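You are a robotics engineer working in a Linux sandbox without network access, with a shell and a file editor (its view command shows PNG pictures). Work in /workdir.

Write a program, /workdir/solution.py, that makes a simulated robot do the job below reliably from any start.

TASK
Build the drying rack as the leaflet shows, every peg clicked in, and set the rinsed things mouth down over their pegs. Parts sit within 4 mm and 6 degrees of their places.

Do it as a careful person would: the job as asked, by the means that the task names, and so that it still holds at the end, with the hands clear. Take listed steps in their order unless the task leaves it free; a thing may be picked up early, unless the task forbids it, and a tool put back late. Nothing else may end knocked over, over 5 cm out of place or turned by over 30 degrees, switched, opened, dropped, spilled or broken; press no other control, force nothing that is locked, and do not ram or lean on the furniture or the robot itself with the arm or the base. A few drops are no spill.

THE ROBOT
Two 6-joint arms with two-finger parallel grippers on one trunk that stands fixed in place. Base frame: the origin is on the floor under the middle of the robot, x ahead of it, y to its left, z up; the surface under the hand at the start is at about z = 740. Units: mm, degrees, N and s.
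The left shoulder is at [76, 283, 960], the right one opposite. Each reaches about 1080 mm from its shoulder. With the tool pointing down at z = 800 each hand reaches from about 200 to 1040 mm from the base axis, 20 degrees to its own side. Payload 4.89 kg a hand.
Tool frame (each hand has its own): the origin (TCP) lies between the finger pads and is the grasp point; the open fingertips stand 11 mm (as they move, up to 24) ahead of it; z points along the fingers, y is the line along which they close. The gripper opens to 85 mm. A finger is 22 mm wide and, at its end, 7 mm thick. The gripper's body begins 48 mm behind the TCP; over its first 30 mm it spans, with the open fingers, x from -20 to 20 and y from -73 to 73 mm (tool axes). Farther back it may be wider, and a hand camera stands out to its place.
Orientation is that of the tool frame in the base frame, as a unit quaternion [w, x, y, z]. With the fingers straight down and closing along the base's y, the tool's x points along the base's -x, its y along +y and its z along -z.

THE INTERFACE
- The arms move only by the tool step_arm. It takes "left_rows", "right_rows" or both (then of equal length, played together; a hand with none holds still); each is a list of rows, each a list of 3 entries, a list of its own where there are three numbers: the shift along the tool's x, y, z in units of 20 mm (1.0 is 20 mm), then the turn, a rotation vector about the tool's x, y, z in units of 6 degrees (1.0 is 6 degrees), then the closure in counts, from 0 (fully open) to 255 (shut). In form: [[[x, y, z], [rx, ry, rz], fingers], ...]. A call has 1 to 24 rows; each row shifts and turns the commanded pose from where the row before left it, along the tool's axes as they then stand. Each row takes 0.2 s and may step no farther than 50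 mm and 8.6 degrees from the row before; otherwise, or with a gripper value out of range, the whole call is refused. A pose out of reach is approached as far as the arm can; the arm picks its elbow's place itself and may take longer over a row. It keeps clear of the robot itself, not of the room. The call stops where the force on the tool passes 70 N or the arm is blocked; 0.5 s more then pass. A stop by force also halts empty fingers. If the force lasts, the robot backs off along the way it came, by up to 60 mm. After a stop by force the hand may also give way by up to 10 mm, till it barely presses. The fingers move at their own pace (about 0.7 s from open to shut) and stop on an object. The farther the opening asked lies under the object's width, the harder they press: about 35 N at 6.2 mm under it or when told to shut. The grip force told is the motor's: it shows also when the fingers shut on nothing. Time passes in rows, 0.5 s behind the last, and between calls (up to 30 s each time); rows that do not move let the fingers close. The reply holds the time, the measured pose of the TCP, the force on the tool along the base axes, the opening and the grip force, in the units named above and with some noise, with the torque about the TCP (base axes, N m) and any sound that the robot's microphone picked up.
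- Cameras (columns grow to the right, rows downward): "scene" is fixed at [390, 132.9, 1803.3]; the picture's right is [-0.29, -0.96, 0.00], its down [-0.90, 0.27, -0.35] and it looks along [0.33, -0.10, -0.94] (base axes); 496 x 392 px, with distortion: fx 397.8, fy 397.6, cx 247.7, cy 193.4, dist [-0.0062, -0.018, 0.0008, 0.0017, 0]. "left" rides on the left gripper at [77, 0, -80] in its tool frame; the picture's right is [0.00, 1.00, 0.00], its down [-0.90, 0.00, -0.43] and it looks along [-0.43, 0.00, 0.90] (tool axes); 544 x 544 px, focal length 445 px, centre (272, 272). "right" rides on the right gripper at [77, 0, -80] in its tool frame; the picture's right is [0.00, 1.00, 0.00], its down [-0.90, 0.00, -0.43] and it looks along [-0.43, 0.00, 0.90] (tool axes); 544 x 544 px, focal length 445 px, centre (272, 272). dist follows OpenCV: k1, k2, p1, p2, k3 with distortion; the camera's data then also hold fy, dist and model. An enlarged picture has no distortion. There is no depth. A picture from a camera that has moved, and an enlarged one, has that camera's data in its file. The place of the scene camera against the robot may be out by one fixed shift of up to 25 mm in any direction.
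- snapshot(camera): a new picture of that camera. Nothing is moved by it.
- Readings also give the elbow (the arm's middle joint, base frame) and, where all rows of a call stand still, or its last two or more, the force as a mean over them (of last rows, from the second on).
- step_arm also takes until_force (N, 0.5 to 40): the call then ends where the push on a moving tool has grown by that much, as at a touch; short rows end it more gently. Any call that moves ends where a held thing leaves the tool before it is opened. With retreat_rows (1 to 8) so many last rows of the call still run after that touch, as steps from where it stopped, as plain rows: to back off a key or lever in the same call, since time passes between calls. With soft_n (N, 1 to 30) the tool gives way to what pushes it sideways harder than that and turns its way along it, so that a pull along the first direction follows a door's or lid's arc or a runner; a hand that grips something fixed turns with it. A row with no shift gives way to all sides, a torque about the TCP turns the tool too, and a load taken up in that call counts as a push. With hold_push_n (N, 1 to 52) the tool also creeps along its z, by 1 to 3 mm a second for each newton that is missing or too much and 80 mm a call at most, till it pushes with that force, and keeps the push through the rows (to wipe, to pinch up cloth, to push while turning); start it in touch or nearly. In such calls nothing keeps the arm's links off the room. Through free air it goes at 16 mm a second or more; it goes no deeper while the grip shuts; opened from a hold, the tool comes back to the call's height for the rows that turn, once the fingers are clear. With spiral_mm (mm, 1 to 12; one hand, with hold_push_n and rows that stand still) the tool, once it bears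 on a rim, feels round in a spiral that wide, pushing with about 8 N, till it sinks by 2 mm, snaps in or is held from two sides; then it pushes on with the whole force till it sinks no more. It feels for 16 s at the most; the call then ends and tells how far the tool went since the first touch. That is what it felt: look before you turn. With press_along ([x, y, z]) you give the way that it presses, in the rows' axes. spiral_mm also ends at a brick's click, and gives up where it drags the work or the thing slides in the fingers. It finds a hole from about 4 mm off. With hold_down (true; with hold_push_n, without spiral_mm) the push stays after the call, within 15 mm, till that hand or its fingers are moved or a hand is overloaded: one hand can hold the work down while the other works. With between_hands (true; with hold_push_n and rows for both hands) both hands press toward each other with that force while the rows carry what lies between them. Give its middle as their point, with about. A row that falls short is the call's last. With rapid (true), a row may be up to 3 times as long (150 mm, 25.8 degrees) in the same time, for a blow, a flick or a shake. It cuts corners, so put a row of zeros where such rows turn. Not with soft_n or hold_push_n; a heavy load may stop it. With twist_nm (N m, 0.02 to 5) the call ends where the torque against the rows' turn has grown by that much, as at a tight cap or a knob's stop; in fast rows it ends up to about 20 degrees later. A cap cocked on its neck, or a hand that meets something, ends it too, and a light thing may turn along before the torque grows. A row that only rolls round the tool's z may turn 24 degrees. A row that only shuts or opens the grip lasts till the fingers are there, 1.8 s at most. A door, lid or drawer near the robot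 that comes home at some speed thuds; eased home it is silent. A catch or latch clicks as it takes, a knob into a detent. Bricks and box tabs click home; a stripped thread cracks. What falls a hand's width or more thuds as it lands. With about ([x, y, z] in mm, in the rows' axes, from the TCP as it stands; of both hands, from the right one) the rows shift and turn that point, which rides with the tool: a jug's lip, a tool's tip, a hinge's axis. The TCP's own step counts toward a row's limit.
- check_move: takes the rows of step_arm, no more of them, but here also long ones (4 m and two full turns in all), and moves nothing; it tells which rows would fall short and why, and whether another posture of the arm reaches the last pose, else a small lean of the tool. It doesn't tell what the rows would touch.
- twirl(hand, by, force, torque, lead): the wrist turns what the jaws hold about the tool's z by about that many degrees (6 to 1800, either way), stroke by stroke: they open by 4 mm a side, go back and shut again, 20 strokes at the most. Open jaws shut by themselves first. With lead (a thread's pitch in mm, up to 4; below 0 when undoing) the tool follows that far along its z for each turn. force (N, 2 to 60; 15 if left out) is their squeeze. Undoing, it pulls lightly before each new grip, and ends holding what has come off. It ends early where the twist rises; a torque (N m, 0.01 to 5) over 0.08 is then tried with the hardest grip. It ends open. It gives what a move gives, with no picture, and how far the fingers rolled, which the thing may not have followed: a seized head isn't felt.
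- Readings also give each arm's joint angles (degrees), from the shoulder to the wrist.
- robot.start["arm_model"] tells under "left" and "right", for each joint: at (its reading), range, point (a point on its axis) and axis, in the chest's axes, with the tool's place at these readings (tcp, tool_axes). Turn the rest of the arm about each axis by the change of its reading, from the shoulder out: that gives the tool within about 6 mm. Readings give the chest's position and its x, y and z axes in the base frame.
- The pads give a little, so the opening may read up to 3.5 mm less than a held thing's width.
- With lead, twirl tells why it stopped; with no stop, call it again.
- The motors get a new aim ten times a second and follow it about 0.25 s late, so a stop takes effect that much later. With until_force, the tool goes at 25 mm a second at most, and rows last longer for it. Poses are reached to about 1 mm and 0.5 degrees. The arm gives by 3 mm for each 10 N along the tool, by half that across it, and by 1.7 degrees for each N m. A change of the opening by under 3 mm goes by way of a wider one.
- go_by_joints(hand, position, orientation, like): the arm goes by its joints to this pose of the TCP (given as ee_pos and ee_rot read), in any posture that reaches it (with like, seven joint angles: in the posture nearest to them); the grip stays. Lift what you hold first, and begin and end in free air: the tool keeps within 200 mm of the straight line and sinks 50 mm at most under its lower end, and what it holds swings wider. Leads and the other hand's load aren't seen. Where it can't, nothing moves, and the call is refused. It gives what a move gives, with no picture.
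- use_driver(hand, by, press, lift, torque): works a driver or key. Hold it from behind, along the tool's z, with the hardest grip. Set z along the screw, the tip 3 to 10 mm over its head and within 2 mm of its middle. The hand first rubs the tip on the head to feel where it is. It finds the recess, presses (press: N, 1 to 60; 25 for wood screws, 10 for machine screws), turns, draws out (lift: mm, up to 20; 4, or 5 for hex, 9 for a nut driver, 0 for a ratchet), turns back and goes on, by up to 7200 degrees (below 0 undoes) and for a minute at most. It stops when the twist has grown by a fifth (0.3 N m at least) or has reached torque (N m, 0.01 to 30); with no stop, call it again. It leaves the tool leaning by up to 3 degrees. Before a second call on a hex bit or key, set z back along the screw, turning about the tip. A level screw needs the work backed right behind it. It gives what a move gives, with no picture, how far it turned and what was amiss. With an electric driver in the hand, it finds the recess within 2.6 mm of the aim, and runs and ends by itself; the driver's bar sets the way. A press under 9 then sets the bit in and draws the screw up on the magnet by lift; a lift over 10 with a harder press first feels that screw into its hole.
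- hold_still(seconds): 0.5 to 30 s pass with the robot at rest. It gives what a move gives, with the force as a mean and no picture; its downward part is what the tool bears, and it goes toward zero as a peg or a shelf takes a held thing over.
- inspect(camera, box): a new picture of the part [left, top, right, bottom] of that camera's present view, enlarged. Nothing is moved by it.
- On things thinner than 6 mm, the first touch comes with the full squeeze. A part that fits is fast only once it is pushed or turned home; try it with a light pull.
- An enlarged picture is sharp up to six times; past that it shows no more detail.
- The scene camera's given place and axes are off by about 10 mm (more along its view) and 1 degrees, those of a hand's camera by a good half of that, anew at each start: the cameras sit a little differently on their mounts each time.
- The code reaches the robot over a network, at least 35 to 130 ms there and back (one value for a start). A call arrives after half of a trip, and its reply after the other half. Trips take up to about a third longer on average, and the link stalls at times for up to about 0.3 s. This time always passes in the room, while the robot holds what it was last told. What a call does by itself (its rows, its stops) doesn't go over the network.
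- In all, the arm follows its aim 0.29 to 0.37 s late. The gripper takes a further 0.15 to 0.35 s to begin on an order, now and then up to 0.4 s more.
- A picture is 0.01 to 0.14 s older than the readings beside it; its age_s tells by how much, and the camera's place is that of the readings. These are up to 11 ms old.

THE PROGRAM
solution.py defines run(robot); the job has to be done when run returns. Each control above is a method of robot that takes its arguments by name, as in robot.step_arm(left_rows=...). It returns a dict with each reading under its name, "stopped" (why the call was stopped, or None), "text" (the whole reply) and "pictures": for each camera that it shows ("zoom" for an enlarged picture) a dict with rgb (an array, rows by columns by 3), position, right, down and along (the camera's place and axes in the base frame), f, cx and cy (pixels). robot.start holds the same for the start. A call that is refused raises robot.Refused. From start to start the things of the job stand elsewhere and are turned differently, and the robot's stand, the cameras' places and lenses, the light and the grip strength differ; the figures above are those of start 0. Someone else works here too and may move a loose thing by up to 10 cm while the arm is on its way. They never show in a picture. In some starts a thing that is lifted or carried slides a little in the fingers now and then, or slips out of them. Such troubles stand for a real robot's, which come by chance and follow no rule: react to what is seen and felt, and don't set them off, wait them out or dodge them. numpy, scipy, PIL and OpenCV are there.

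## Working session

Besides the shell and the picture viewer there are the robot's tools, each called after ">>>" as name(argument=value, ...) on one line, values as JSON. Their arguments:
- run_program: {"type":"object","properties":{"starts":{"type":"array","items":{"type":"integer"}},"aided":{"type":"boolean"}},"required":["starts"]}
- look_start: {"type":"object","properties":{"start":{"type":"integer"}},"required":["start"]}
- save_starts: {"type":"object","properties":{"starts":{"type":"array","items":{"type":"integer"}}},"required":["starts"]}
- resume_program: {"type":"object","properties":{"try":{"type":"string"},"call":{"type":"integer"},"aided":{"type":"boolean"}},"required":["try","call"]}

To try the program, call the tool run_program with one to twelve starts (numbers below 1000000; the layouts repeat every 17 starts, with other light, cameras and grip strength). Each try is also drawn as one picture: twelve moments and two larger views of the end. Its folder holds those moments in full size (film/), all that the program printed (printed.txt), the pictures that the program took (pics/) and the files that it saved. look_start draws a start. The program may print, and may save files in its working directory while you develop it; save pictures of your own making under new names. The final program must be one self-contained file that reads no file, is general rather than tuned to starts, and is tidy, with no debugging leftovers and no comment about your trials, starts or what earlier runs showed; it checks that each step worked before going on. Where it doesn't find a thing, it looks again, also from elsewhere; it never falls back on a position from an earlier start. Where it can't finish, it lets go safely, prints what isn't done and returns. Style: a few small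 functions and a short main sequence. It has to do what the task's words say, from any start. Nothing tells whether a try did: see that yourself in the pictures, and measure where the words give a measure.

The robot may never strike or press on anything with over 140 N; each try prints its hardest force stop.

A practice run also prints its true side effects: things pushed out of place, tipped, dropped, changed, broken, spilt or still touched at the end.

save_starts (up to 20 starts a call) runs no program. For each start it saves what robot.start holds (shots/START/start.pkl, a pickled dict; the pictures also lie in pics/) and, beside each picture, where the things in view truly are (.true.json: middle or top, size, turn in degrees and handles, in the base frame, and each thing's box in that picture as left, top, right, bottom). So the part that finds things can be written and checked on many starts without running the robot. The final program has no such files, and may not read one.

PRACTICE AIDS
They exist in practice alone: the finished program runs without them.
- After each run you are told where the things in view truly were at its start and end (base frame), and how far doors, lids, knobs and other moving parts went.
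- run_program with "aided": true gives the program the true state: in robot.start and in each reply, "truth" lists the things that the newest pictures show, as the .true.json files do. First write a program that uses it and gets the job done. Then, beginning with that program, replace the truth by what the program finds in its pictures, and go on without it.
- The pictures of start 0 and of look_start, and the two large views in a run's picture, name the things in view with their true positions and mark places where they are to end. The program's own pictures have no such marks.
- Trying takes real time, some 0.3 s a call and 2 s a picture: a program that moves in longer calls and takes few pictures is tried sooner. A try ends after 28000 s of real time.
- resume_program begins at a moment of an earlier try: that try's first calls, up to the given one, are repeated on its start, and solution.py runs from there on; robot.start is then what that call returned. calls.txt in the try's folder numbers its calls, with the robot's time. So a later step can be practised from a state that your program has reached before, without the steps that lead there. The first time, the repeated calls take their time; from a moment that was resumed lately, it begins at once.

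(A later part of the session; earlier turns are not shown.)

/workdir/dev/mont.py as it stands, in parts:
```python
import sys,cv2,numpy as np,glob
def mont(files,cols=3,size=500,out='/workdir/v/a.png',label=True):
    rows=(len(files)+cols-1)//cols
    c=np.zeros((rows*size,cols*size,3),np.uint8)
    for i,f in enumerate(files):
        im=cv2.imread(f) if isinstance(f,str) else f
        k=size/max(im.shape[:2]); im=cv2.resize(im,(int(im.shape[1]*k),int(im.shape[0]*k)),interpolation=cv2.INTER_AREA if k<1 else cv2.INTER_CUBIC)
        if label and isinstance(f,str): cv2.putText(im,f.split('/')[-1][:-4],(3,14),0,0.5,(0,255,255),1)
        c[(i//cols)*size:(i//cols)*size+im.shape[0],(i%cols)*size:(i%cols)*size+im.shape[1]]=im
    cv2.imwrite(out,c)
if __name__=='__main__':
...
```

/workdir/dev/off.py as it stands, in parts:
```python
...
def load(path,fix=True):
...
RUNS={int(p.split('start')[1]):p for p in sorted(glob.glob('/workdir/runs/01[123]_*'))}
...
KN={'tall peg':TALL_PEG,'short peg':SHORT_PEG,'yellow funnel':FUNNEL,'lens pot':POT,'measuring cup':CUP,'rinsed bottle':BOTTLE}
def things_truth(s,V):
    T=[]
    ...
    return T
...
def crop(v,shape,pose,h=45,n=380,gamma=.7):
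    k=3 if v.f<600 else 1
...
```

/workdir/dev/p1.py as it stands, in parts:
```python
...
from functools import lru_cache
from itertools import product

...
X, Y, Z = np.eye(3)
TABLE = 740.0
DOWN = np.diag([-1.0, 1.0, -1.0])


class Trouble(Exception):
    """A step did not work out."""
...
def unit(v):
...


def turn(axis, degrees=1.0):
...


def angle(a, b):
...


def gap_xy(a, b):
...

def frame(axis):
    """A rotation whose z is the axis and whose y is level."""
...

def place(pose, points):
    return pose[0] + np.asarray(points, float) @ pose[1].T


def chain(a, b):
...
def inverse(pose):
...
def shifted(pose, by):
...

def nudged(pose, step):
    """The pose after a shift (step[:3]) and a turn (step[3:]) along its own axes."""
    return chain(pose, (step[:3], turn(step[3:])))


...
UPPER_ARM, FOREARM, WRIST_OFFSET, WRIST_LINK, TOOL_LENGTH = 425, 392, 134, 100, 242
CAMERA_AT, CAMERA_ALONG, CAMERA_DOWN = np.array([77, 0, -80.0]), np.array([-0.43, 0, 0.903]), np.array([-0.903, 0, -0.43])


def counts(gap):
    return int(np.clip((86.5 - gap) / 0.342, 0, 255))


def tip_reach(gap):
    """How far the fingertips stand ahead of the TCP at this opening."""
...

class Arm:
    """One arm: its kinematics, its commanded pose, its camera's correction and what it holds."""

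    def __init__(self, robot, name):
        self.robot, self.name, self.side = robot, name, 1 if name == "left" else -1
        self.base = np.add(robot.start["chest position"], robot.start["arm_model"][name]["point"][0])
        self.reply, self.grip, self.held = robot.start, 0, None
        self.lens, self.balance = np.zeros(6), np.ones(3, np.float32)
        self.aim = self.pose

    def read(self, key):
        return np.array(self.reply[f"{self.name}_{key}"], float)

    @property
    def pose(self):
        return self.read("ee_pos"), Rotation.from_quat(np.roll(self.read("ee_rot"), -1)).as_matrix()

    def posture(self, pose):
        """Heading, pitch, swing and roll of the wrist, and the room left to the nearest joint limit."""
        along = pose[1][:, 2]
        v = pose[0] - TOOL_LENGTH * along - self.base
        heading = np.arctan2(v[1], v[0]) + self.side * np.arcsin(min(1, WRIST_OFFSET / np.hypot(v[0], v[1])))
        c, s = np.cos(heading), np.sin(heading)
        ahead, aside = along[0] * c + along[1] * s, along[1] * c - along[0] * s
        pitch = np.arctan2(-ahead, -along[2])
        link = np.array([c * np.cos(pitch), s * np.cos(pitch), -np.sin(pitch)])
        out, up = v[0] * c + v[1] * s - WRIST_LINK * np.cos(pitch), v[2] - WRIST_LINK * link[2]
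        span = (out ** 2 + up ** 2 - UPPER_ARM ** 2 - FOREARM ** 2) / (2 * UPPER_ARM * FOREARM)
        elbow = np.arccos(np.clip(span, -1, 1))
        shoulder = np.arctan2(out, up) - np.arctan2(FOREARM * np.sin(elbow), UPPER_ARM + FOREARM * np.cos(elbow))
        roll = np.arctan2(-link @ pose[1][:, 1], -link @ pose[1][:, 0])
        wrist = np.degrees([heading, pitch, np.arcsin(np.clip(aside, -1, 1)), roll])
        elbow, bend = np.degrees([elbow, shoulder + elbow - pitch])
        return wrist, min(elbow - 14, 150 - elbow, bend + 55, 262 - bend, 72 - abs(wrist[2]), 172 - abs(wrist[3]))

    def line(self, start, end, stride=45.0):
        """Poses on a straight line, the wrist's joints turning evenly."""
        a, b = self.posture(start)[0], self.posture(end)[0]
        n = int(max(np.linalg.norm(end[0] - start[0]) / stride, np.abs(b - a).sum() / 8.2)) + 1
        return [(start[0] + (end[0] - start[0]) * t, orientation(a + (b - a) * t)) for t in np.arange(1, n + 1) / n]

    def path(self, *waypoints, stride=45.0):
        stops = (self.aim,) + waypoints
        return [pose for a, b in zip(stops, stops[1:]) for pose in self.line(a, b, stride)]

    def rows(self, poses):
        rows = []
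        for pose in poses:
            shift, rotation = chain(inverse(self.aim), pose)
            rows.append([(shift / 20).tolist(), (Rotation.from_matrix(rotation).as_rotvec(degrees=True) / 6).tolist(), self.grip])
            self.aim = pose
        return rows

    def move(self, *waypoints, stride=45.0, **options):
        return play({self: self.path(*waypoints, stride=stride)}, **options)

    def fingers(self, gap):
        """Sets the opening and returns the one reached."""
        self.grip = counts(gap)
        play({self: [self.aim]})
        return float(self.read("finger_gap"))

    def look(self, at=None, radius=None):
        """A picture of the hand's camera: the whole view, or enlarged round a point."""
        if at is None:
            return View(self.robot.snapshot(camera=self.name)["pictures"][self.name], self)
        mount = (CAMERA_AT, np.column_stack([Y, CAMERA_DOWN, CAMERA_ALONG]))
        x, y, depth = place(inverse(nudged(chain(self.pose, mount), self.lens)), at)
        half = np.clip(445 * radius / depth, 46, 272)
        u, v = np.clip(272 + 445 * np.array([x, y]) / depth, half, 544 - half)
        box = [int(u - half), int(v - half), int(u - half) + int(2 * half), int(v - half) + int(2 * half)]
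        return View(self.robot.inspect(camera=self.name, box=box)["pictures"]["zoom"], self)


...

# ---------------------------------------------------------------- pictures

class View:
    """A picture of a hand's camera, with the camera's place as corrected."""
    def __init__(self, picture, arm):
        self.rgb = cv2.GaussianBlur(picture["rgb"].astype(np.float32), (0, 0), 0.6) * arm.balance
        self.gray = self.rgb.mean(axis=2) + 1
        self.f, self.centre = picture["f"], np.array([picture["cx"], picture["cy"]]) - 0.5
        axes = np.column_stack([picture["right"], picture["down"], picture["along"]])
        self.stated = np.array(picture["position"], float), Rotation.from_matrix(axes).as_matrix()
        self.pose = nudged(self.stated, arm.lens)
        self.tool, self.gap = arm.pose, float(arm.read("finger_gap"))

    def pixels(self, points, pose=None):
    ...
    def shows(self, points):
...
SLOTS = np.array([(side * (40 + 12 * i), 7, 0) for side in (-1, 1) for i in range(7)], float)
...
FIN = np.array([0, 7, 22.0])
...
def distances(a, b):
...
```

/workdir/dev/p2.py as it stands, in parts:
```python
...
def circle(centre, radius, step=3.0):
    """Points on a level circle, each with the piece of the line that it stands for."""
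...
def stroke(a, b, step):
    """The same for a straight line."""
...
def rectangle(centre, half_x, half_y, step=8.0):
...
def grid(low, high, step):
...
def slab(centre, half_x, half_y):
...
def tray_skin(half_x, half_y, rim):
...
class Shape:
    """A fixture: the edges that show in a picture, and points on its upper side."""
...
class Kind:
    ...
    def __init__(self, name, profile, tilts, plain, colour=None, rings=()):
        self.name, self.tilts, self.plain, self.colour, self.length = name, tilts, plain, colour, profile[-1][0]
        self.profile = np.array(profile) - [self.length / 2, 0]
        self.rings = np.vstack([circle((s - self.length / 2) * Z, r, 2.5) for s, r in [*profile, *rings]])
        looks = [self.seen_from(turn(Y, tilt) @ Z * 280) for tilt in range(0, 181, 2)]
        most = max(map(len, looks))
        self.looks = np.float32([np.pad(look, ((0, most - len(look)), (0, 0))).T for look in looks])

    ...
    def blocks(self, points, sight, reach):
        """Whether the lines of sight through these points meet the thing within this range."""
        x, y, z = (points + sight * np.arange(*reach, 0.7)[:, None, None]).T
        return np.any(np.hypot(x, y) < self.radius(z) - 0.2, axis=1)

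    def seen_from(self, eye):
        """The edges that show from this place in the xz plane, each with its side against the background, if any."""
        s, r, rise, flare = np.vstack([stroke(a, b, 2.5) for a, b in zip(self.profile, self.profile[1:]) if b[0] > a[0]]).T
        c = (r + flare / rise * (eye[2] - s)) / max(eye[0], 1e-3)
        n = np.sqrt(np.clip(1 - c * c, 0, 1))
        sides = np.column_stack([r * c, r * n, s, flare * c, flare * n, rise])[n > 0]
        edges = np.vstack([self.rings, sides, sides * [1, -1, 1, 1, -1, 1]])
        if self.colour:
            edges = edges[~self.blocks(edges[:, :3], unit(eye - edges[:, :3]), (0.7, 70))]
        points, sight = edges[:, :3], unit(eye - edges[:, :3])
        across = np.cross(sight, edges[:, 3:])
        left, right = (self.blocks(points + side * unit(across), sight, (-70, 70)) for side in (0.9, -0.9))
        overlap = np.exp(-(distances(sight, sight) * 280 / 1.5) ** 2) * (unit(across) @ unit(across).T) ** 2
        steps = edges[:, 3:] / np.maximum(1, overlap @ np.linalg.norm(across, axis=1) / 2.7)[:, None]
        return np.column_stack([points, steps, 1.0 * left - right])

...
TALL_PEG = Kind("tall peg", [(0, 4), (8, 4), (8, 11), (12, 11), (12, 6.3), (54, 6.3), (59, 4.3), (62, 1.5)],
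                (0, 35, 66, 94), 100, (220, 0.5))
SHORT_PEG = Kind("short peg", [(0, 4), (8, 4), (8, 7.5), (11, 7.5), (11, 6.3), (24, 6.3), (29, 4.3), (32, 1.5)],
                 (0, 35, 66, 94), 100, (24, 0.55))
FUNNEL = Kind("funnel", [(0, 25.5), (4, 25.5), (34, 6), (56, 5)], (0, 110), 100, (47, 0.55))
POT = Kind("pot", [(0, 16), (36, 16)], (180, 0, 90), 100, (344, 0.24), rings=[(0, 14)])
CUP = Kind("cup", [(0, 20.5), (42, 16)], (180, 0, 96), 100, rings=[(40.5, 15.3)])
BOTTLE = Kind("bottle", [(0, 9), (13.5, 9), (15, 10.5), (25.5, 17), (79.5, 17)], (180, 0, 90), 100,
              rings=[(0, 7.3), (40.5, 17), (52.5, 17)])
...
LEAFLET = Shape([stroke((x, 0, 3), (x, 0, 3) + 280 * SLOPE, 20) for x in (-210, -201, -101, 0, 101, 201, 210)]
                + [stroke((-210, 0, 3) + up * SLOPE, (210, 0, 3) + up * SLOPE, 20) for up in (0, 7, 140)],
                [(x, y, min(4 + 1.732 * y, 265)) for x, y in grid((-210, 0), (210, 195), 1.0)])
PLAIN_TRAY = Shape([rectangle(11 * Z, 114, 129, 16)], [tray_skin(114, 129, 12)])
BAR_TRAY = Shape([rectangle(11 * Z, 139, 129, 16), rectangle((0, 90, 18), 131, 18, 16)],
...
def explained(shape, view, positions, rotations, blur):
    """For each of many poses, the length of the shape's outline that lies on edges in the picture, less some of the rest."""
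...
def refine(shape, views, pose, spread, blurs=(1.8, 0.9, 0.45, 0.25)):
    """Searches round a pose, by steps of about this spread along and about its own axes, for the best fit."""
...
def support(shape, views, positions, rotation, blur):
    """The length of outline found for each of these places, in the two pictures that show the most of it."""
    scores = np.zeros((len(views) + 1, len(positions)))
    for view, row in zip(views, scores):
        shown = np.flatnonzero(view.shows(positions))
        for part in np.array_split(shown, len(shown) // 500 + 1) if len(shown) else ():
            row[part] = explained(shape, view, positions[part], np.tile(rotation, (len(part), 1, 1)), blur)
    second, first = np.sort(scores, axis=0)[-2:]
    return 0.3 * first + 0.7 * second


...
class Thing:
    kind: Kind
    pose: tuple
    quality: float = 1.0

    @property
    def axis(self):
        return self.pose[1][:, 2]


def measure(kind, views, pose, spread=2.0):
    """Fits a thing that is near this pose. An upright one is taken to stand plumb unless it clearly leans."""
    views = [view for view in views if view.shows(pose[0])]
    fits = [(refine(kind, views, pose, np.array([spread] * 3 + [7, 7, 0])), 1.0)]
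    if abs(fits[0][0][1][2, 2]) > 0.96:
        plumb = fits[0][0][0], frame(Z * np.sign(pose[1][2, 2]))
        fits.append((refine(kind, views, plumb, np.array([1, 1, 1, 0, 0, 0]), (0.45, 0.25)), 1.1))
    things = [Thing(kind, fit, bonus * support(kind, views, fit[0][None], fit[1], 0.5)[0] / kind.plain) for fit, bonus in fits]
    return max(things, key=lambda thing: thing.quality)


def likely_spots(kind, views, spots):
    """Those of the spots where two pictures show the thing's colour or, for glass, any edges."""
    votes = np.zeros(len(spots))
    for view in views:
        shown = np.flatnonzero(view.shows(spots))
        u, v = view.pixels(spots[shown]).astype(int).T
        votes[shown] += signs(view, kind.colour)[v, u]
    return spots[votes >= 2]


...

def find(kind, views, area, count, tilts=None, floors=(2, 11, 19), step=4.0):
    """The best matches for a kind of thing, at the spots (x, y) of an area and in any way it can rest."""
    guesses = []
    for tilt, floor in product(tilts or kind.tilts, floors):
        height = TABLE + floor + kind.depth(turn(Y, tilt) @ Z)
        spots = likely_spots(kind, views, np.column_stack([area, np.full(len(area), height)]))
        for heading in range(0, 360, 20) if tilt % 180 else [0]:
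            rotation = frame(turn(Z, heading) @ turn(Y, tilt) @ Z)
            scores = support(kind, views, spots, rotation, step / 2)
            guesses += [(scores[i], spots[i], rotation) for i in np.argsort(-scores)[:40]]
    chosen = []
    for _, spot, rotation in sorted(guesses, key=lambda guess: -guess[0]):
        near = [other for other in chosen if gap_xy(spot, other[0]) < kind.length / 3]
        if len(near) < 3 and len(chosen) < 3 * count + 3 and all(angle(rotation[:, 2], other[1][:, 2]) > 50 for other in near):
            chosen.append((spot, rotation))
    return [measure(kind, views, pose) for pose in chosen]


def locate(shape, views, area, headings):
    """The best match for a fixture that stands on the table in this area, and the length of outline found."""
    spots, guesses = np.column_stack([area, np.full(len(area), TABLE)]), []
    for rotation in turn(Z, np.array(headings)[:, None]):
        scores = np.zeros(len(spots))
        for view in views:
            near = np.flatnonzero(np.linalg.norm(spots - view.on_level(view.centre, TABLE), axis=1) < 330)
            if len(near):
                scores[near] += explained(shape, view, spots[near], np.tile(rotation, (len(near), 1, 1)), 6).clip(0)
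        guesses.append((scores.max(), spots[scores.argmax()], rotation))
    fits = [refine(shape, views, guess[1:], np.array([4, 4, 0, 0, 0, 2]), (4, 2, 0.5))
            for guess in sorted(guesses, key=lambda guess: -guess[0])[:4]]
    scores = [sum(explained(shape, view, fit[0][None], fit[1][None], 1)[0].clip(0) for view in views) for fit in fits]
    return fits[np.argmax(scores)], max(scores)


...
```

```bash
cd /workdir
python - <<'E'
s=open('dev/p1.py').read()
s=s.replace('''def place(pose, points):''','''def aligned(rotation, axis):
    """The rotation, tipped the shortest way to bring its z onto the axis."""
    return turn(unit(np.cross(rotation[:, 2], axis)), angle(rotation[:, 2], axis)) @ rotation


def place(pose, points):''')
s=s.replace('''def nudged(pose, step):''','''def backed(pose, distance):
    return shifted(pose, -distance * pose[1][:, 2])


def rolled(pose, degrees):
    return pose[0], pose[1] @ turn(Z, degrees)


def nudged(pose, step):''')
s=s.replace('''CAMERA_AT, CAMERA_ALONG, CAMERA_DOWN = np.array([77, 0, -80.0]), np.array([-0.43, 0, 0.903]), np.array([-0.903, 0, -0.43])
''','''CAMERA = np.array([77, 0, -80.0]), np.column_stack([Y, (-0.903, 0, -0.43), (-0.43, 0, 0.903)])
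''')
a=s.index('class Arm:'); b=s.index('# ---------------------------------------------------------------- pictures')
s=s[:a]+'''class Arm:
    """One arm: its kinematics, its camera's correction and the thing that it holds, in the tool's frame."""

    def __init__(self, robot, name):
        self.robot, self.name, self.side = robot, name, 1 if name == "left" else -1
        self.base = np.add(robot.start["chest position"], robot.start["arm_model"][name]["point"][0])
        self.reply, self.gap, self.held = robot.start, OPEN, None
        self.lens, self.balance = np.zeros(6), np.ones(3, np.float32)

    def read(self, key):
        return np.array(self.reply[f"{self.name}_{key}"], float)

    @property
    def pose(self):
        return self.read("ee_pos"), Rotation.from_quat(np.roll(self.read("ee_rot"), -1)).as_matrix()

    def bearing(self, point):
        return np.degrees(np.arctan2(point[1] - self.base[1], point[0] - self.base[0]))

    def posture(self, pose):
        """Heading, pitch, swing and roll of the wrist; the room to the nearest joint limit; the places of the wrist's joints."""
        along = pose[1][:, 2]
        v = pose[0] - TOOL_LENGTH * along - self.base
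        heading = np.arctan2(v[1], v[0]) + self.side * np.arcsin(min(1, WRIST_OFFSET / np.hypot(v[0], v[1])))
        c, s = np.cos(heading), np.sin(heading)
        ahead, aside = along[0] * c + along[1] * s, along[1] * c - along[0] * s
        pitch = np.arctan2(-ahead, -along[2])
        link = np.array([c * np.cos(pitch), s * np.cos(pitch), -np.sin(pitch)])
        out, up = v[0] * c + v[1] * s - WRIST_LINK * np.cos(pitch), v[2] - WRIST_LINK * link[2]
        span = (out ** 2 + up ** 2 - UPPER_ARM ** 2 - FOREARM ** 2) / (2 * UPPER_ARM * FOREARM)
        elbow = np.arccos(min(max(span, -1), 1))
        shoulder = np.arctan2(out, up) - np.arctan2(FOREARM * np.sin(elbow), UPPER_ARM + FOREARM * np.cos(elbow))
        roll = np.arctan2(-link @ pose[1][:, 1], -link @ pose[1][:, 0])
        wrist = np.degrees([heading, pitch, np.arcsin(min(max(aside, -1), 1)), roll])
        elbow, bend = np.degrees([elbow, shoulder + elbow - pitch])
        margin = min(elbow - 14, 150 - elbow, bend + 55, 262 - bend, 72 - abs(wrist[2]), 172 - abs(wrist[3]))
        return wrist, margin, self.base + [v, v - WRIST_LINK * link, (out * c, out * s, up)]

    def path(self, waypoints, stride):
        """Poses on straight lines through the waypoints, the wrist's joints turning evenly."""
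        poses = []
        for start, end in zip(waypoints, waypoints[1:]):
            a, b = self.posture(start)[0], self.posture(end)[0]
            n = int(max(np.linalg.norm(end[0] - start[0]) / stride, np.abs(b - a).sum() / 8.2)) + 1
            poses += [(start[0] + (end[0] - start[0]) * t, orientation(a + (b - a) * t)) for t in np.arange(1, n + 1) / n]
        return poses

    def move(self, *waypoints, stride=45.0, **options):
        """Runs through the waypoints. Returns why the move stopped early, if it did."""
        poses = self.path((self.pose, *waypoints), stride)
        for i in range(0, len(poses), 24):
            steps = [chain(inverse(a), b) for a, b in zip([poses[i - 1] if i else self.pose] + poses[i:], poses[i:i + 24])]
            rows = [[(shift / 20).tolist(), (Rotation.from_matrix(rotation).as_rotvec(degrees=True) / 6).tolist(), counts(self.gap)]
                    for shift, rotation in steps]
            if stopped := self.step(rows, **options):
                return stopped
        return None

    def step(self, rows, **options):
        self.reply = self.robot.step_arm(**{f"{self.name}_rows": rows}, **options)
        return self.reply["stopped"] or ("out of reach" if "out of reach" in self.reply["text"] else None)

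    def go(self, *waypoints, **options):
        """A move that has to get to its end."""
        if stopped := self.move(*waypoints, **options):
            raise Trouble(stopped)

    def creep(self, pose, points=(24 * Z,), within=0.5, **options):
        """Closes in on a pose by short moves, till these points of the tool are in place or the move is stopped."""
        for _ in range(4 + int(np.linalg.norm(pose[0] - self.pose[0]) / 9)):
            way = pose[0] - self.pose[0]
            if np.linalg.norm(place(pose, points) - place(self.pose, points), axis=1).max() < within:
                break
            if stopped := self.move((self.pose[0] + unit(way) * min(9, np.linalg.norm(way)), pose[1]), **options):
                return stopped
        return None

    def stay(self, rows=1, **options):
        return self.step([[[0, 0, 0], [0, 0, 0], counts(self.gap)]] * rows, **options)

    def fingers(self, gap):
        """Sets the opening and returns the one reached."""
        self.gap = gap
        self.stay()
        return float(self.read("finger_gap"))

    def look(self, at=None, radius=None):
        """A picture of the hand's camera: the whole view, or enlarged round a point."""
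        if at is None:
            return View(self.robot.snapshot(camera=self.name)["pictures"][self.name], self)
        x, y, depth = place(inverse(nudged(chain(self.pose, CAMERA), self.lens)), at)
        half = int(np.clip(445 * radius / depth, 46, 272))
        u, v = np.clip(272 + 445 * np.array([x, y]) / depth, half, 544 - half).astype(int).tolist()
        return View(self.robot.inspect(camera=self.name, box=[u - half, v - half, u + half, v + half])["pictures"]["zoom"], self)

    def viewpoint(self, target, distance, yaw=0, lean=0, swing=0, across=0, down=0):
        """The tool pose from which the camera sees the target, or a point beside it, in the middle of its view."""
        rotation = orientation([self.bearing(target) + self.side * yaw, lean, self.side * swing, 0])
        return target - rotation @ place(CAMERA, (-self.side * across, -down, distance)), rotation


def orientation(wrist):
    heading, pitch, swing, roll = wrist
    return Rotation.from_euler("ZYX", [heading, pitch, swing], degrees=True).as_matrix() @ turn(Z, roll) @ DOWN


'''+s[b:]
s=s.replace("        self.tool, self.gap = arm.pose, float(arm.read(\"finger_gap\"))\n","")
s=s.replace("TABLE = 740.0\n","TABLE = 740.0\nOPEN = 86.5\n").replace("(86.5 - gap)","(OPEN - gap)")
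open('dev/p1.py','w').write(s)

s=open('dev/p2.py').read()
s=s.replace("plumb = fits[0][0][0], frame(Z * np.sign(pose[1][2, 2]))","plumb = fits[0][0][0], aligned(pose[1], Z * np.sign(pose[1][2, 2]))")
s=s.replace('''        looks = [self.seen_from''','''        line = np.vstack([stroke(a, b, 1.2)[:, :2] for a, b in pairwise([self.profile[0] * [1, 0], *self.profile, self.profile[-1] * [1, 0]])])
        self.skin = np.vstack([circle(s * Z, r, 1.2)[:, :3] for s, r in line])
        looks = [self.seen_from''')
s=s.replace("zip(self.profile, self.profile[1:])","pairwise(self.profile)")
s=s.replace('''DRIP''','''DRIP''').replace('''PLAIN_TRAY =''','''DRIP_TRAY = Shape([rectangle(15 * Z, 127, 77)], [tray_skin(128, 78, 16)])
DECK = Shape([rectangle(0 * Z, 123, 73)] + [rectangle(slot, 1.5, 13, 4) for slot in SLOTS], [slab(0 * Z, 123, 73), slab(FIN, 22, 4)])
PLAIN_TRAY =''')
s=s.replace("(0, 35, 66, 94), 100, (220","(0, 35, 66, 94), 95, (220").replace("(0, 35, 66, 94), 100, (24","(0, 35, 66, 94), 42, (24")
open('dev/p2.py','w').write(s)
s=open('dev/p1.py').read().replace("from itertools import product","from itertools import pairwise, product").replace("zip(waypoints, waypoints[1:])","pairwise(waypoints)")
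open('dev/p1.py','w').write(s)
E
cat > /tmp/c.py <<'E'
exec(open('/workdir/dev/off.py').read())
import time
cv2.setNumThreads(1)
area=grid((300,-700),(1060,620),4)
for s in map(int,sys.argv[1:]):
    st,V=load(RUNS[s]); S=[v for v in V if v.tag=='survey']; T=things_truth(s,V)
    leaf=locate(LEAFLET,S,grid((600,-500),(1050,500),12),range(-114,-65,4))[0]
    l=place(inverse(leaf),np.column_stack([area,area[:,0]*0+740])); A=area[~((abs(l[:,0])<210)&(l[:,1]>0))]
    line=f'{s} '
    for k,n in ((TALL_PEG,4),(SHORT_PEG,3),(FUNNEL,1),(POT,1),(BOTTLE,4),(CUP,1)):
        t0=time.time(); F=find(k,S,A,n) if k.colour else find(k,S,A,n,k.tilts[:1],(2,)); tr=[];fa=[];seen=[]
        for f in sorted(F,key=lambda f:-f.quality):
            if any(np.linalg.norm(f.pose[0]-o)<k.length/3 for o in seen): continue
            seen.append(f.pose[0])
            t=min(T,key=lambda t:np.linalg.norm(f.pose[0]-t['centre'])); d=np.linalg.norm(f.pose[0]-t['centre']); tilt=angle(f.axis,Z if k.tilts[0]==0 else -Z)
            ok=KN[t['name']] is k and d<6
            if ok: tr.append(f"{f.quality*100:.0f}"+('' if abs(tilt-t['tilt'])<9 else f'(t{tilt:.0f}/{t["tilt"]})'))
            elif d>28: fa.append(f"{f.quality*100:.0f}")
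        line+=f"| {k.name[:3]} {' '.join(tr)} x{','.join(fa[:2])} "
    print(line,flush=True)
E
(python /tmp/c.py 17 18 19 20 21 22 23 25 > /tmp/o1 & python /tmp/c.py 26 27 28 29 30 31 32 33 > /tmp/o2; wait); cat /tmp/o1 /tmp/o2
```

```text
17 | tal 101 77 69 60 x35,31 | sho 122 109 108 x | fun 104 x111 | pot 83 x | bot 98 81 71 64 x24,0 | cup 71 x 
18 | tal 117 92 81 78 x46,39 | sho 125 114 107 x | fun 115 x117,9 | pot 116 x | bot 106 100 92 79 x51,44 | cup 99 x36,31 
19 | tal 114 111 92 62 x53,47 | sho 124 116 115 x | fun 141 x43,36 | pot 95 x | bot 87 83 71 69 x5,1 | cup 48 x 
20 | tal 120 84 76 61 x46 | sho 76 66 65 x | fun 116 x71 | pot 91 x | bot 96 68 46 x5,-1 | cup 78 x30,26 
21 | tal 122 119 70 59 x41 | sho 123 121 112 x | fun 143 x103,55 | pot 102 x | bot 100 90 84 82 x51,2 | cup 46 x35 
22 | tal 114 99 86 67 x | sho 105 89 86 x | fun 105(t9/0) x118 | pot 68 x | bot 71 55 55 38 x9 | cup  x11 
23 | tal 116 93 90 87 x46,37 | sho 125 116 100 x | fun 133 x83 | pot 53 x | bot 85 72 68 57 x19,-1 | cup 81 x 
25 | tal 115 114 104 100 x48,27 | sho 118 113 106 x | fun 117 x129,77 | pot 106 x | bot 85 85 72 x7,4 | cup 62 x12 
26 | tal 121 101 80 76 x39,34 | sho 109 101 66 x | fun 124 x90,39 | pot 73 x | bot 97 88 50 x8,4 | cup 83 x 
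27 | tal 116 99 89 65 x46 | sho 127 91 63 x | fun 138 x163 | pot 79 x | bot 95 76 62 x13,8 | cup 87 x 
28 | tal 116 104 100 99 x62,30 | sho 136 133 124 x | fun 125 x120,106 | pot 105 x | bot 88 78 62 x8,2 | cup 55 x 
29 | tal 115 112 97 83 x74,36 | sho 119 78 75 x | fun 128 x125,44 | pot 87 x | bot 85 70 63 x71,2 | cup  x61 
30 | tal 119 92 86 72 x | sho 116 112 106 x | fun 161 x80,58 | pot 97 x | bot 82 67 x38,9 | cup 85 x27 
31 | tal 104 99 98 74 x50,41 | sho 105 80(t85/95) 78 x | fun 138 x72 | pot 71 x | bot 108 107 92 x39,7 | cup 97 x31 
32 | tal 119 114 93 89 x25 | sho 113 109 96 x | fun 119 x116 | pot 103 x | bot 106 104 104 62 x14 | cup  x 
33 | tal 88 86 81 61 x42,41 | sho 118 85(t10/0) 80 x | fun 108 x90,4 | pot 88 x | bot 83 68 x31,3 | cup 94 x69 
```

```bash
cd /workdir; cat > /tmp/a.py <<'E'
exec(open('/workdir/dev/off.py').read())
area=grid((300,-700),(1060,620),4); ims=[]
for s,k in ((27,FUNNEL),(25,FUNNEL),(29,TALL_PEG),(28,TALL_PEG)):
    st,V=load(RUNS[s]); S=[v for v in V if v.tag=='survey']; T=things_truth(s,V)
    F=find(k,S,area,4 if k is TALL_PEG else 1)
    for f in sorted(F,key=lambda f:-f.quality):
        t=min(T,key=lambda t:np.linalg.norm(f.pose[0]-t['centre'])); d=np.linalg.norm(f.pose[0]-t['centre'])
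        if d>28:
            print(s,f.pose[0],angle(f.axis,Z),f.quality)
            vs=sorted(S,key=lambda v:-explained(k,v,f.pose[0][None],f.pose[1][None],.5)[0])[:2]; ims+=[crop(v,k,f.pose,h=70) for v in vs]; break
mont(ims,4,380)
E
python /tmp/a.py
```

```text
27 [ 386.79 -202.91  717.44] 160.6307097765159 1.199656364440918
25 [ 488.85 -481.76  720.13] 180.0 1.2891077598571778
29 [856.14 125.72 794.51] 0.0 0.7350300188566509
28 [966.05 216.85 748.42] 97.74993489915217 0.6140045206170333
```

View /workdir/v/a.png

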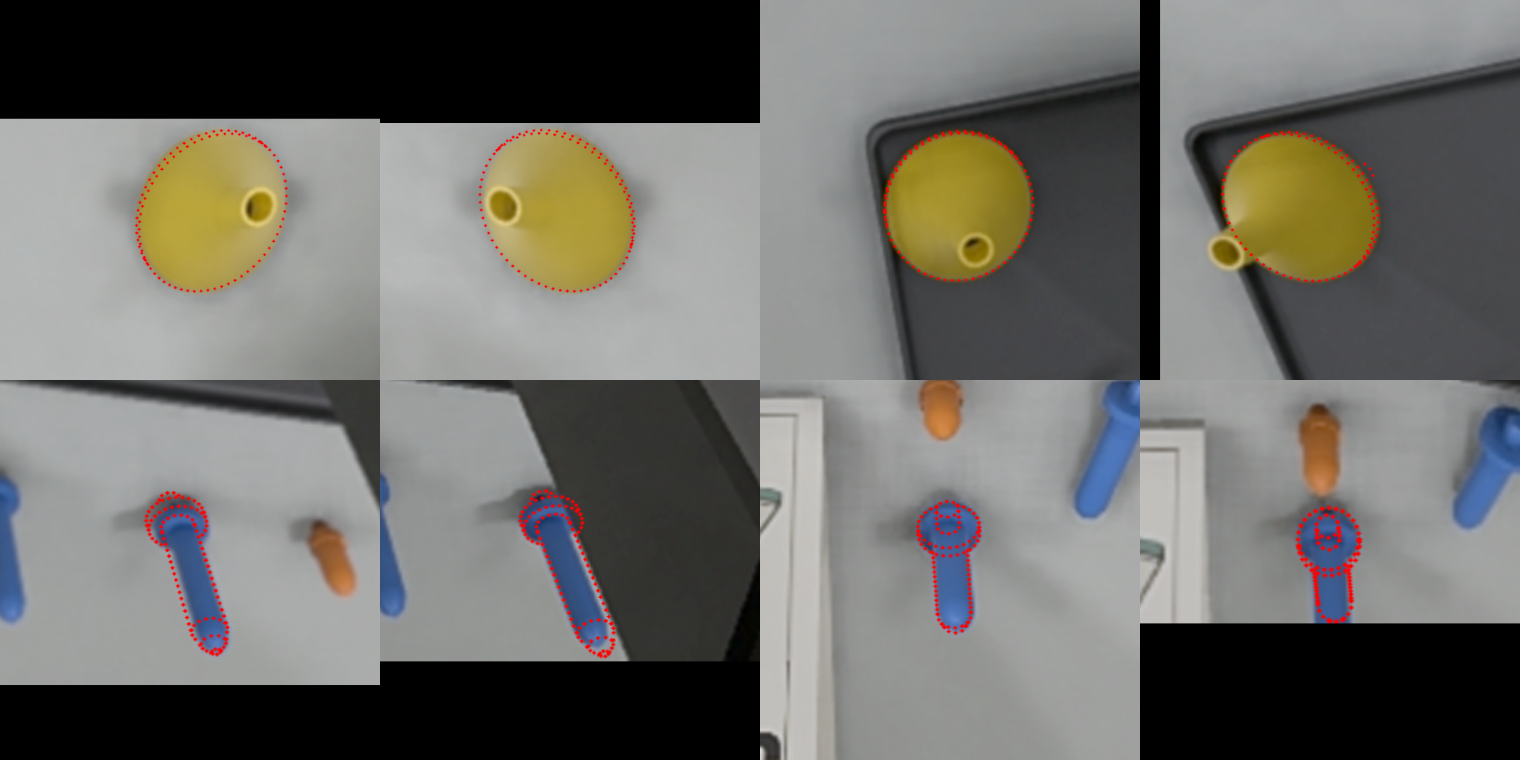

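```bash
cd /workdir; python - <<'E'
s=open('dev/p2.py').read()
s=s.replace("(0, 35, 66, 94), 95, (220","(0, 35, 66, 94), 110, (220").replace("(0, 35, 66, 94), 42, (24","(0, 35, 66, 94), 48, (24")
s=s.replace("(0, 110), 100,","(0, 110), 160,").replace("(180, 0, 90), 100, (344","(180, 0, 90), 120, (344").replace("(180, 0, 96), 100,","(180, 0, 96), 125,").replace("(180, 0, 90), 100,\n","(180, 0, 90), 175,\n")
s=s.replace('''        return self.pose[1][:, 2]

''','''        return self.pose[1][:, 2]

    @property
    def skin(self):
        return place(self.pose, self.kind.skin)

    @property
    def bottom(self):
        return self.pose[0][2] - self.kind.depth(self.axis)

    def covers(self, point, view):
        """Whether the point lies behind, in or before the thing in this picture."""
        eye, point = place(inverse(self.pose), [view.pose[0], point])
        return self.kind.blocks(point, unit(eye - point), (-120, 120))[0]

    def rated(self, views):
        """How well the pictures bear the thing out; about 1 for close ones."""
        return support(self.kind, views, self.pose[0][None], self.pose[1], 0.5)[0] / self.kind.plain

''',1)
s=s.replace('''        x, y, z = (points + sight * np.arange(*reach, 0.7)[:, None, None]).T''','''        x, y, z = (points + sight * np.arange(*reach, 0.7)[:, None, None]).T''')
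a=s.index('def measure'); b=s.index('def likely_spots')
s=s[:a]+'''def measure(kind, views, pose):
    """Fits a thing that is near this pose. An upright one is taken to stand plumb unless it clearly leans."""
    views = [view for view in views if view.shows(pose[0])]
    thing = Thing(kind, refine(kind, views, pose, np.array([2, 2, 2, 7, 7, 0])) if views else pose)
    if views and abs(thing.axis[2]) > 0.96:
        guess = thing.pose[0], aligned(pose[1], Z * np.sign(thing.axis[2]))
        plumb = Thing(kind, refine(kind, views, guess, np.array([1, 1, 1, 0, 0, 0]), (0.45, 0.25)))
        return plumb if 1.08 * plumb.rated(views) > thing.rated(views) else thing
    return thing


'''+s[b:]
s=s.replace("    quality: float = 1.0\n","")
a=s.index('def find('); b=s.index('def locate')
s=s[:a]+'''def find(kind, views, area, count, tilts, step):
    """The best matches for a kind of thing, resting at one of these tilts at one of the spots (x, y) of an area."""
    guesses = []
    for tilt, floor in product(tilts, (2, 11, 19)):
        height = TABLE + floor + kind.depth(turn(Y, tilt) @ Z)
        spots = likely_spots(kind, views, np.column_stack([area, np.full(len(area), height)]))
        for heading in range(0, 360, 20) if tilt % 180 else [0]:
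            rotation = frame(turn(Z, heading) @ turn(Y, tilt) @ Z)
            scores = support(kind, views, spots, rotation, step / 2)
            guesses += [(scores[i], spots[i], rotation) for i in np.argsort(-scores)[:60]]
    chosen = []
    for _, spot, rotation in sorted(guesses, key=lambda guess: -guess[0]):
        near = [other for other in chosen if gap_xy(spot, other[0]) < kind.length / 3]
        if len(near) < 3 and len(chosen) < 3 * count + 3 and all(angle(rotation[:, 2], other[1][:, 2]) > 50 for other in near):
            chosen.append((spot, rotation))
    things = [measure(kind, views, pose) for pose in chosen]
    return sorted((thing for thing in things if -5 < thing.bottom - TABLE < 28), key=lambda thing: -thing.rated(views))


def inventory(views, area, wanted, known):
    """The loose things in the pictures: of each kind at most as many as wanted, and none that a known thing explains."""
    found = []
    for kind, count in wanted.items():
        for tilts in [kind.tilts] if kind.colour else [kind.tilts[:1], kind.tilts[1:]]:
            missing = count - sum(thing.kind is kind for thing in found)
            for thing in find(kind, views, area, count + len(known) // 3, tilts, 4) if missing else ():
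                clear = [view for view in views if not any(other.covers(thing.pose[0], view) for other in known + found)]
                if missing and thing.rated(clear) > 0.25:
                    found.append(thing)
                    missing -= 1
    return found


'''+s[b:]
open('dev/p2.py','w').write(s)
E
cat > /tmp/c.py <<'E'
exec(open('/workdir/dev/off.py').read())
import time
cv2.setNumThreads(1)
area=grid((300,-700),(1060,620),4)
for s in map(int,sys.argv[1:]):
    st,V=load(RUNS[s]); S=[v for v in V if v.tag=='survey']; T=things_truth(s,V)
    leaf=locate(LEAFLET,S,grid((600,-500),(1050,500),12),range(-114,-65,4))[0]
    l=place(inverse(leaf),np.column_stack([area,area[:,0]*0+740])); A=area[~((abs(l[:,0])<210)&(l[:,1]>0))]
    t0=time.time(); F=inventory(S,A,{TALL_PEG:4,SHORT_PEG:3,FUNNEL:1,POT:1,BOTTLE:4,CUP:1},[]); line=f'{s} {time.time()-t0:.0f}s {len(F)}: '
    for f in F:
        k=f.kind; t=min(T,key=lambda t:np.linalg.norm(f.pose[0]-t['centre'])); d=np.linalg.norm(f.pose[0]-t['centre']); tilt=angle(f.axis,Z if k.tilts[0]==0 else -Z)
        ok=KN[t['name']] is k and d<6 and abs(tilt-t['tilt'])<9
        line+=f"{f.rated(S)*100:.0f} " if ok else f"[{k.name} {f.rated(S)*100:.0f} {f.pose[0].round()} t{tilt:.0f} d{d:.0f}] "
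    print(line,flush=True)
E
(python /tmp/c.py 17 18 19 20 21 22 23 25 > /tmp/o1 & python /tmp/c.py 26 27 28 29 30 31 32 33 > /tmp/o2; wait); cat /tmp/o1 /tmp/o2
```

```text
Traceback (most recent call last):
  File "/tmp/c.py", line 9, in <module>
    t0=time.time(); F=inventory(S,A,{TALL_PEG:4,SHORT_PEG:3,FUNNEL:1,POT:1,BOTTLE:4,CUP:1},[]); line=f'{s} {time.time()-t0:.0f}s {len(F)}: '
                      ~~~~~~~~~^^^^^^^^^^^^^^^^^^^^^^^^^^^^^^^^^^^^^^^^^^^^^^^^^^^^^^^^^^^^^^^
  File "sol", line 598, in inventory
  File "sol", line 540, in rated
  File "sol", line 512, in support
ValueError: not enough values to unpack (expected 2, got 1)
Traceback (most recent call last):
  File "/tmp/c.py", line 9, in <module>
    t0=time.time(); F=inventory(S,A,{TALL_PEG:4,SHORT_PEG:3,FUNNEL:1,POT:1,BOTTLE:4,CUP:1},[]); line=f'{s} {time.time()-t0:.0f}s {len(F)}: '
                      ~~~~~~~~~^^^^^^^^^^^^^^^^^^^^^^^^^^^^^^^^^^^^^^^^^^^^^^^^^^^^^^^^^^^^^^^
  File "sol", line 598, in inventory
  File "sol", line 540, in rated
  File "sol", line 512, in support
ValueError: not enough values to unpack (expected 2, got 1)
```

```bash
cd /workdir; sed -i 's/scores = np.zeros((len(views) + 1, len(positions)))/scores = np.zeros((len(views) + 2, len(positions)))/' dev/p2.py
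(python /tmp/c.py 17 18 19 20 21 22 23 25 > /tmp/o1 & python /tmp/c.py 26 27 28 29 30 31 32 33 > /tmp/o2; wait); cat /tmp/o1 /tmp/o2
```

```text
17 13s 14: 80 60 54 47 97 87 86 59 63 51 42 37 33 51 
18 11s 14: 101 72 70 61 99 90 85 65 88 55 52 48 41 72 
19 11s 14: 99 87 72 49 98 92 92 80 72 45 43 37 36 39 
20 40s 13: 94 66 59 48 60 58 52 66 69 50 35 26 57 
21 11s 14: 96 93 55 46 98 96 89 82 77 52 47 44 43 36 
22 57s 13: 89 77 68 52 92 78 75 [funnel 66 [432.  -2. 771.] t9 d5] 52 37 29 29 [cup 36 [560. -92. 765.] t80 d158] 
23 11s 14: 91 78 73 68 99 92 80 75 40 44 37 35 30 59 
25 12s 14: 91 89 89 79 94 90 85 66 80 44 44 37 31 45 
26 39s 14: 95 87 63 59 87 81 58 70 60 50 46 28 [bottle 29 [ 675. -119.  759.] t101 d100] 61 
27 35s 12: 91 78 70 51 101 73 55 79 60 40 35 63 
28 45s 14: 91 90 87 77 109 106 99 71 80 46 41 32 [bottle 28 [ 723. -123.  765.] t101 d105] 40 
29 13s 14: 90 88 76 65 95 68 66 73 66 44 [bottle 43 [664. 450. 793.] t17 d182] 36 33 [cup 44 [ 822. -208.  771.] t53 d196] 
30 45s 13: 93 72 68 63 98 93 84 92 73 43 35 [bottle 36 [629. 139. 764.] t77 d122] 67 
31 42s 14: 89 78 77 58 92 [short peg 70 [853.  93. 747.] t85 d1] 62 78 54 56 56 48 [bottle 26 [665. 460. 796.] t180 d214] 70 
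32 30s 14: 94 89 73 70 90 87 84 67 78 55 54 54 32 [cup 33 [ 818. -196.  765.] t82 d151] 
33 42s 14: 69 68 64 48 104 [short peg 74 [525. 137. 762.] t10 d2] 64 62 67 43 38 [bottle 34 [722.  84. 758.] t91 d43] [bottle 26 [ 639. -239.  758.] t89 d193] 68 
```

```bash
cd /workdir; cat > dev/p3.py <<'E'


# ---------------------------------------------------------------- room for the hands

def block(x, y, z, step):
    """Points on the faces of a box in the tool's frame, and on its mirror image."""
    axes = [np.linspace(low, high, int((high - low) / step) + 2) for low, high in (x, y, z)]
    points = np.stack(np.meshgrid(*axes), axis=-1).reshape(-1, 3)
    points = points[np.any((points == points.min(axis=0)) | (points == points.max(axis=0)), axis=1)]
    return np.vstack([points, points * [1, -1, 1]])


@lru_cache
def hand(width, gap):
    """Points round the hand as it comes in along its z with this opening and closes to this width."""
    tip = tip_reach(width)
    return np.vstack([block((-11, 11), (width / 2, gap / 2 + 7.5), (tip - 19, tip + 0.8), 3),
                      block((-13.5, 13.5), (width / 2, gap / 2 + 22), (tip - 35, tip - 18), 5),
                      block((-20, 20), (0, gap / 2 + 36), (-45, tip - 34), 7),
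                      block((-22, 22), (0, 75), (-130, -38), 10), block((-40, 40), (0, 44), (-150, -60), 12),
                      block((56, 98), (0, 21), (-170, -55), 12), block((-64, -38), (0, 20), (-170, -85), 12),
                      block((-48, 48), (0, 48), (-240, -150), 16)])


JOINT_BALL = np.vstack([circle(-z * Z, r, 25)[:, :3] for z, r in ((0, 62), (40, 55), (65, 25))])


class Ground:
    """The heights of all that stands on the table, with each thing widened by a series of margins."""

    CORNER, SIZE, WIDENINGS = np.array([150, -850]), (1050, 1650), (0, 1, 1, 2, 4, 6)

    def __init__(self, skins):
        points, heights, self.maps = np.vstack(skins), np.full(self.SIZE, TABLE, np.float32), []
        np.maximum.at(heights, self.cells(points), points[:, 2])
        for radius in self.WIDENINGS:
            heights = cv2.dilate(heights, cv2.getStructuringElement(cv2.MORPH_ELLIPSE, (2 * radius + 1,) * 2))
            self.maps.append(heights)

    def cells(self, points):
        return tuple(np.clip(np.rint(points[:, :2] - self.CORNER).astype(int), 0, np.subtract(self.SIZE, 1)).T)

    def height(self, points):
        return self.maps[1][self.cells(points)]

    def room(self, points):
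        """How many of the margins the points keep: 0 if they touch, 6 if they are well clear."""
        cells = self.cells(points)
        return next((i for i, heights in enumerate(self.maps) if np.any(heights[cells] > points[:, 2])), len(self.maps))

    def room_for(self, arm, poses, shape):
        """The least room for the hand and the wrist at these poses; 0 if one is out of reach."""
        postures = [arm.posture(pose) for pose in poses]
        if min(margin for _, margin, _ in postures) < 0:
            return 0
        balls = [joint + JOINT_BALL for _, _, joints in postures for joint in joints]
        return self.room(np.vstack([place(pose, shape) for pose in poses] + balls))


# ---------------------------------------------------------------- grips

@dataclass(frozen=True, eq=False)
class Grip:
    """The tool's pose in a thing's frame, the thing's width there, and how far this grip falls behind the best."""
    pose: tuple
    width: float
    cost: float


def across(kind, width, slants, heights, bites):
    """Grips across the axis. The tool slants away from the head; its tips go `bite` past the axis at `height` over the foot."""
    for slant, (i, height), (j, bite) in product(slants, enumerate(heights), enumerate(bites)):
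        rotation = turn(Y, slant) @ DOWN
        position = (height - kind.length / 2) * Z + rotation[:, 2] * (bite - tip_reach(width))
        yield Grip((position, rotation), width, abs(abs(slant) - abs(slants[0])) / 4 + i + 4 * j)


def endwise(kind):
    """Grips from end to end, if need be with the edge or the corner of the pads."""
    rotation = turn(X, 90) @ DOWN
    for offset, bite in product((0, 4, -4, 7, -7), (4.5, 3, 2)):
        yield Grip((rotation @ (offset, 0, bite - tip_reach(kind.length)), rotation), kind.length, 18 + abs(offset) / 2 - bite)


SIDEWAYS, ASKEW = (90, -90), (90, -90, 75, -75, 105, -105, 60, -60, 120, -120)
SETTING = {TALL_PEG: [*across(TALL_PEG, 12.5, (0, 15, -15, 30, -30), [50], [11])],
           SHORT_PEG: [*across(SHORT_PEG, 12.5, (0, 15, -15), [23], [8.5])],
           FUNNEL: [*across(FUNNEL, 11.5, (0, 15, -15), [47], [10])],
           POT: [*across(POT, 32, [0], [27], [11])],
           CUP: [*across(CUP, 37, [0], [30], [11])],
           BOTTLE: [*across(BOTTLE, 33.5, (0, 15, -15), [69], [11])]}
PASSING = {TALL_PEG: [*across(TALL_PEG, 12.5, SIDEWAYS, [24.5], (7, 4.5))],
           SHORT_PEG: [*across(SHORT_PEG, 8, SIDEWAYS, [-4.7], (4.5, 3))],
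           FUNNEL: [*across(FUNNEL, 51, SIDEWAYS, [-4], (12, 6))],
           POT: [*across(POT, 32, (180, 165, -165), [6], [11]), *across(POT, 32, SIDEWAYS, [1], [11])],
           CUP: [*across(CUP, 41, (180, 165, -165), [7], [11]), *across(CUP, 41, SIDEWAYS, [3], [12])],
           BOTTLE: [*across(BOTTLE, 33.5, (180, 165, -165), [30], [11]), *across(BOTTLE, 33.5, SIDEWAYS, [38], (12, 6))]}
SHIFTING = {TALL_PEG: [*across(TALL_PEG, 12.5, ASKEW, (38, 28, 50), (5, 3)), *endwise(TALL_PEG)],
            SHORT_PEG: [*across(SHORT_PEG, 14, ASKEW, (22, 14, 28), (4.5, 2)), *endwise(SHORT_PEG)],
            FUNNEL: [*across(FUNNEL, 11.5, ASKEW, [48], (5, 3))],
            POT: [*across(POT, 32, ASKEW, [18], (10, 5)), *endwise(POT)],
            CUP: [*across(CUP, 39, ASKEW, [18], (10, 5)), *endwise(CUP)],
            BOTTLE: [*across(BOTTLE, 33.5, ASKEW, (50, 40, 66), (10, 5))]}


# ---------------------------------------------------------------- planning

HOVER = 80
ROOM_WORTH = (-np.inf, -55, -25, -8, 0, 5, 8)
SLACKS = ((18, 0), (10, 4), (5, 10))


@dataclass
class Stance:
    """A pose in which an arm grips or lets go, with the opening to use."""
    worth: float = -np.inf
    arm: Arm = None
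    pose: tuple = None
    grip: Grip = None
    gap: float = None


def best(stances):
    return max(stances, key=lambda stance: stance.worth, default=Stance())


def stance_at(arm, ground, pose, grip):
    tilt = angle(pose[1][:, 2], -Z)
    if tilt > 55:
        return Stance()
    wrist, margin, _ = arm.posture(pose)
    margin = min(margin, arm.posture(backed(pose, HOVER))[1], arm.posture(shifted(pose, 110 * Z))[1])
    if margin < 3:
        return Stance()
    worth = 0.4 * min(margin, 25) - 0.25 * tilt - 0.02 * abs(wrist[3]) - 0.01 * max(0, -arm.side * pose[0][1]) - grip.cost
    return best(Stance(worth - cost + ROOM_WORTH[ground.room_for(arm, [pose], hand(grip.width, grip.width + slack))],
                       arm, pose, grip, grip.width + slack) for slack, cost in SLACKS)


def best_stance(arm, ground, pose, grips, step=10):
    """The best way for the arm to hold a round thing at this pose."""
    pose = pose[0], frame(pose[1][:, 2])
    return best(stance_at(arm, ground, chain(rolled(pose, roll), grip.pose), grip) for grip in grips for roll in range(0, 360, step))


def plan(arms, ground, thing, goal):
    """How to pick the thing up, and how to set it at its goal. The second is None if it must be shifted first."""
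    routes = []
    for arm, other in (arms, arms[::-1]):
        setting = {grip: best_stance(arm, ground, goal, [grip]) for grip in SETTING[thing.kind]}
        routes += [(best_stance(arm, ground, thing.pose, [grip]), put, 0) for grip, put in setting.items()]
        routes += [(best_stance(other, ground, thing.pose, PASSING[thing.kind]), best(setting.values()), 12)]
    pick, put, cost = max(routes, key=lambda route: route[0].worth + route[1].worth - route[2])
    if pick.worth < -15 or put.worth == -np.inf:
        grips = SETTING[thing.kind] + PASSING[thing.kind] + SHIFTING[thing.kind]
        shift = best(best_stance(arm, ground, thing.pose, grips, 5) for arm in arms)
        if shift.worth > pick.worth + 15 or put.worth == -np.inf:
            pick, put = shift, None
    if pick.worth == -np.inf:
        raise Trouble(f"there is no room to grip the {thing.kind.name}")
    return pick, put


def plan_meeting(giver, taker, ground, grip):
    """Where the thing is handed over, and the taker's pose in the thing's frame."""
    giving = inverse(giver.held.pose)
    rolls = (90, 270) if giving[1][2, 2] > 0.7 else (0,) if giving[0][0] > 0 else (180,)
    takings = [chain((0 * Z, turn(Z, roll)), grip.pose) for roll in rolls]
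    options = []
    for x, y, z, heading, tilt in product((460, 560, 660), (-120, 0, 120), (900, 1000), range(-60, 61, 20), (45, 65, 85)):
        axis = turn(Z, 90 * taker.side + heading) @ turn(Y, tilt) @ Z
        for roll in range(0, 360, 45):
            pose = rolled((np.array([x, y, z], float), frame(axis)), roll)
            wrist, margin, joints = giver.posture(chain(pose, giving))
            for taking in takings if margin > 8 else ():
                near, far = (taker.posture(backed(chain(pose, taking), back)) for back in (0, HOVER))
                if distances(joints, near[2]).min() > 300:
                    worth = min(margin, near[1], far[1], 30) - 0.02 * (abs(wrist[3]) + abs(near[0][3])) - 0.05 * z
                    options.append((worth, pose, taking))
    clear = hand(0, OPEN) - 25 * Z * 0
    for _, pose, taking in sorted(options, key=lambda option: -option[0])[:400]:
        lowered = shifted(pose, -25 * Z)
        if all(ground.room_for(arm, [chain(lowered, grasp)], clear) == 6 for arm, grasp in ((giver, giving), (taker, taking))):
            return pose, taking
    raise Trouble("there is no room to pass the thing from hand to hand")


def plan_views(arm, ground, target):
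    """Two poses, well apart, from which the arm's camera sees the target close up."""
    options = []
    for distance, yaw, lean, swing in product((235, 290), range(-90, 91, 30), (0, -20, 20), (0, -20, 20)):
        pose = arm.viewpoint(target, distance, yaw, lean, swing)
        sight = place(pose, CAMERA[0]) - target
        ray = target + np.linspace(0.1, 1, 60)[:, None] * sight
        if place(pose, hand(0, OPEN))[:, 2].min() > TABLE + 108 and ground.room_for(arm, [shifted(pose, -10 * Z)], hand(0, OPEN)) == 6:
            cost = distance / 10 + abs(yaw) / 15 + (abs(lean) + abs(swing)) / 8 + 8 * (6 - ground.room(ray))
            options.append((cost + max(0, 10 - arm.posture(pose)[1]), sight, pose))
    if len(options) < 2:
        raise Trouble("there is no room for a close look")
    pair = min(combinations(options, 2), key=lambda pair: pair[0][0] + pair[1][0] - min(angle(pair[0][1], pair[1][1]), 45))
    return sorted((pose for _, _, pose in pair), key=lambda pose: np.linalg.norm(pose[1] - arm.pose[1]))


def plan_way(arm, ground, goal):
    """Waypoints that take the hand up, over all that stands on the table, and down to the goal."""
    shape = np.vstack([hand(0, OPEN)[::2]] + ([arm.held.skin[::10]] if arm.held else []))
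    ways = []
    for level, limit in ((120, 2000), (170, 2000), (120, 650), (240, 560)):
        up, down = (shifted(pose, max(0, TABLE + level - place(pose, shape)[:, 2].min()) * Z) for pose in (arm.pose, goal))
        way = [up] + [shifted(pose, (limit - pose[0][0]) * X) for pose in (up, down) if pose[0][0] > limit] + [down]
        poses = arm.path(way, 20)
        ways.append((ground.room_for(arm, [shifted(pose, -10 * Z) for pose in poses], shape), way))
    room, way = max(ways, key=lambda way: way[0])
    if not room:
        raise Trouble("there is no free way for the arm")
    way = [pose for pose, after in pairwise([arm.pose] + way + [goal]) if np.linalg.norm(pose[0] - after[0]) > 0.1 or not np.allclose(pose[1], after[1])]
    return way[1:] + [goal]
E
sed -i 's/from itertools import pairwise, product/from itertools import combinations, pairwise, product/' dev/p1.py; sed -i 's/ - 25 \* Z \* 0//' dev/p3.py
```

```text
(no output)
```

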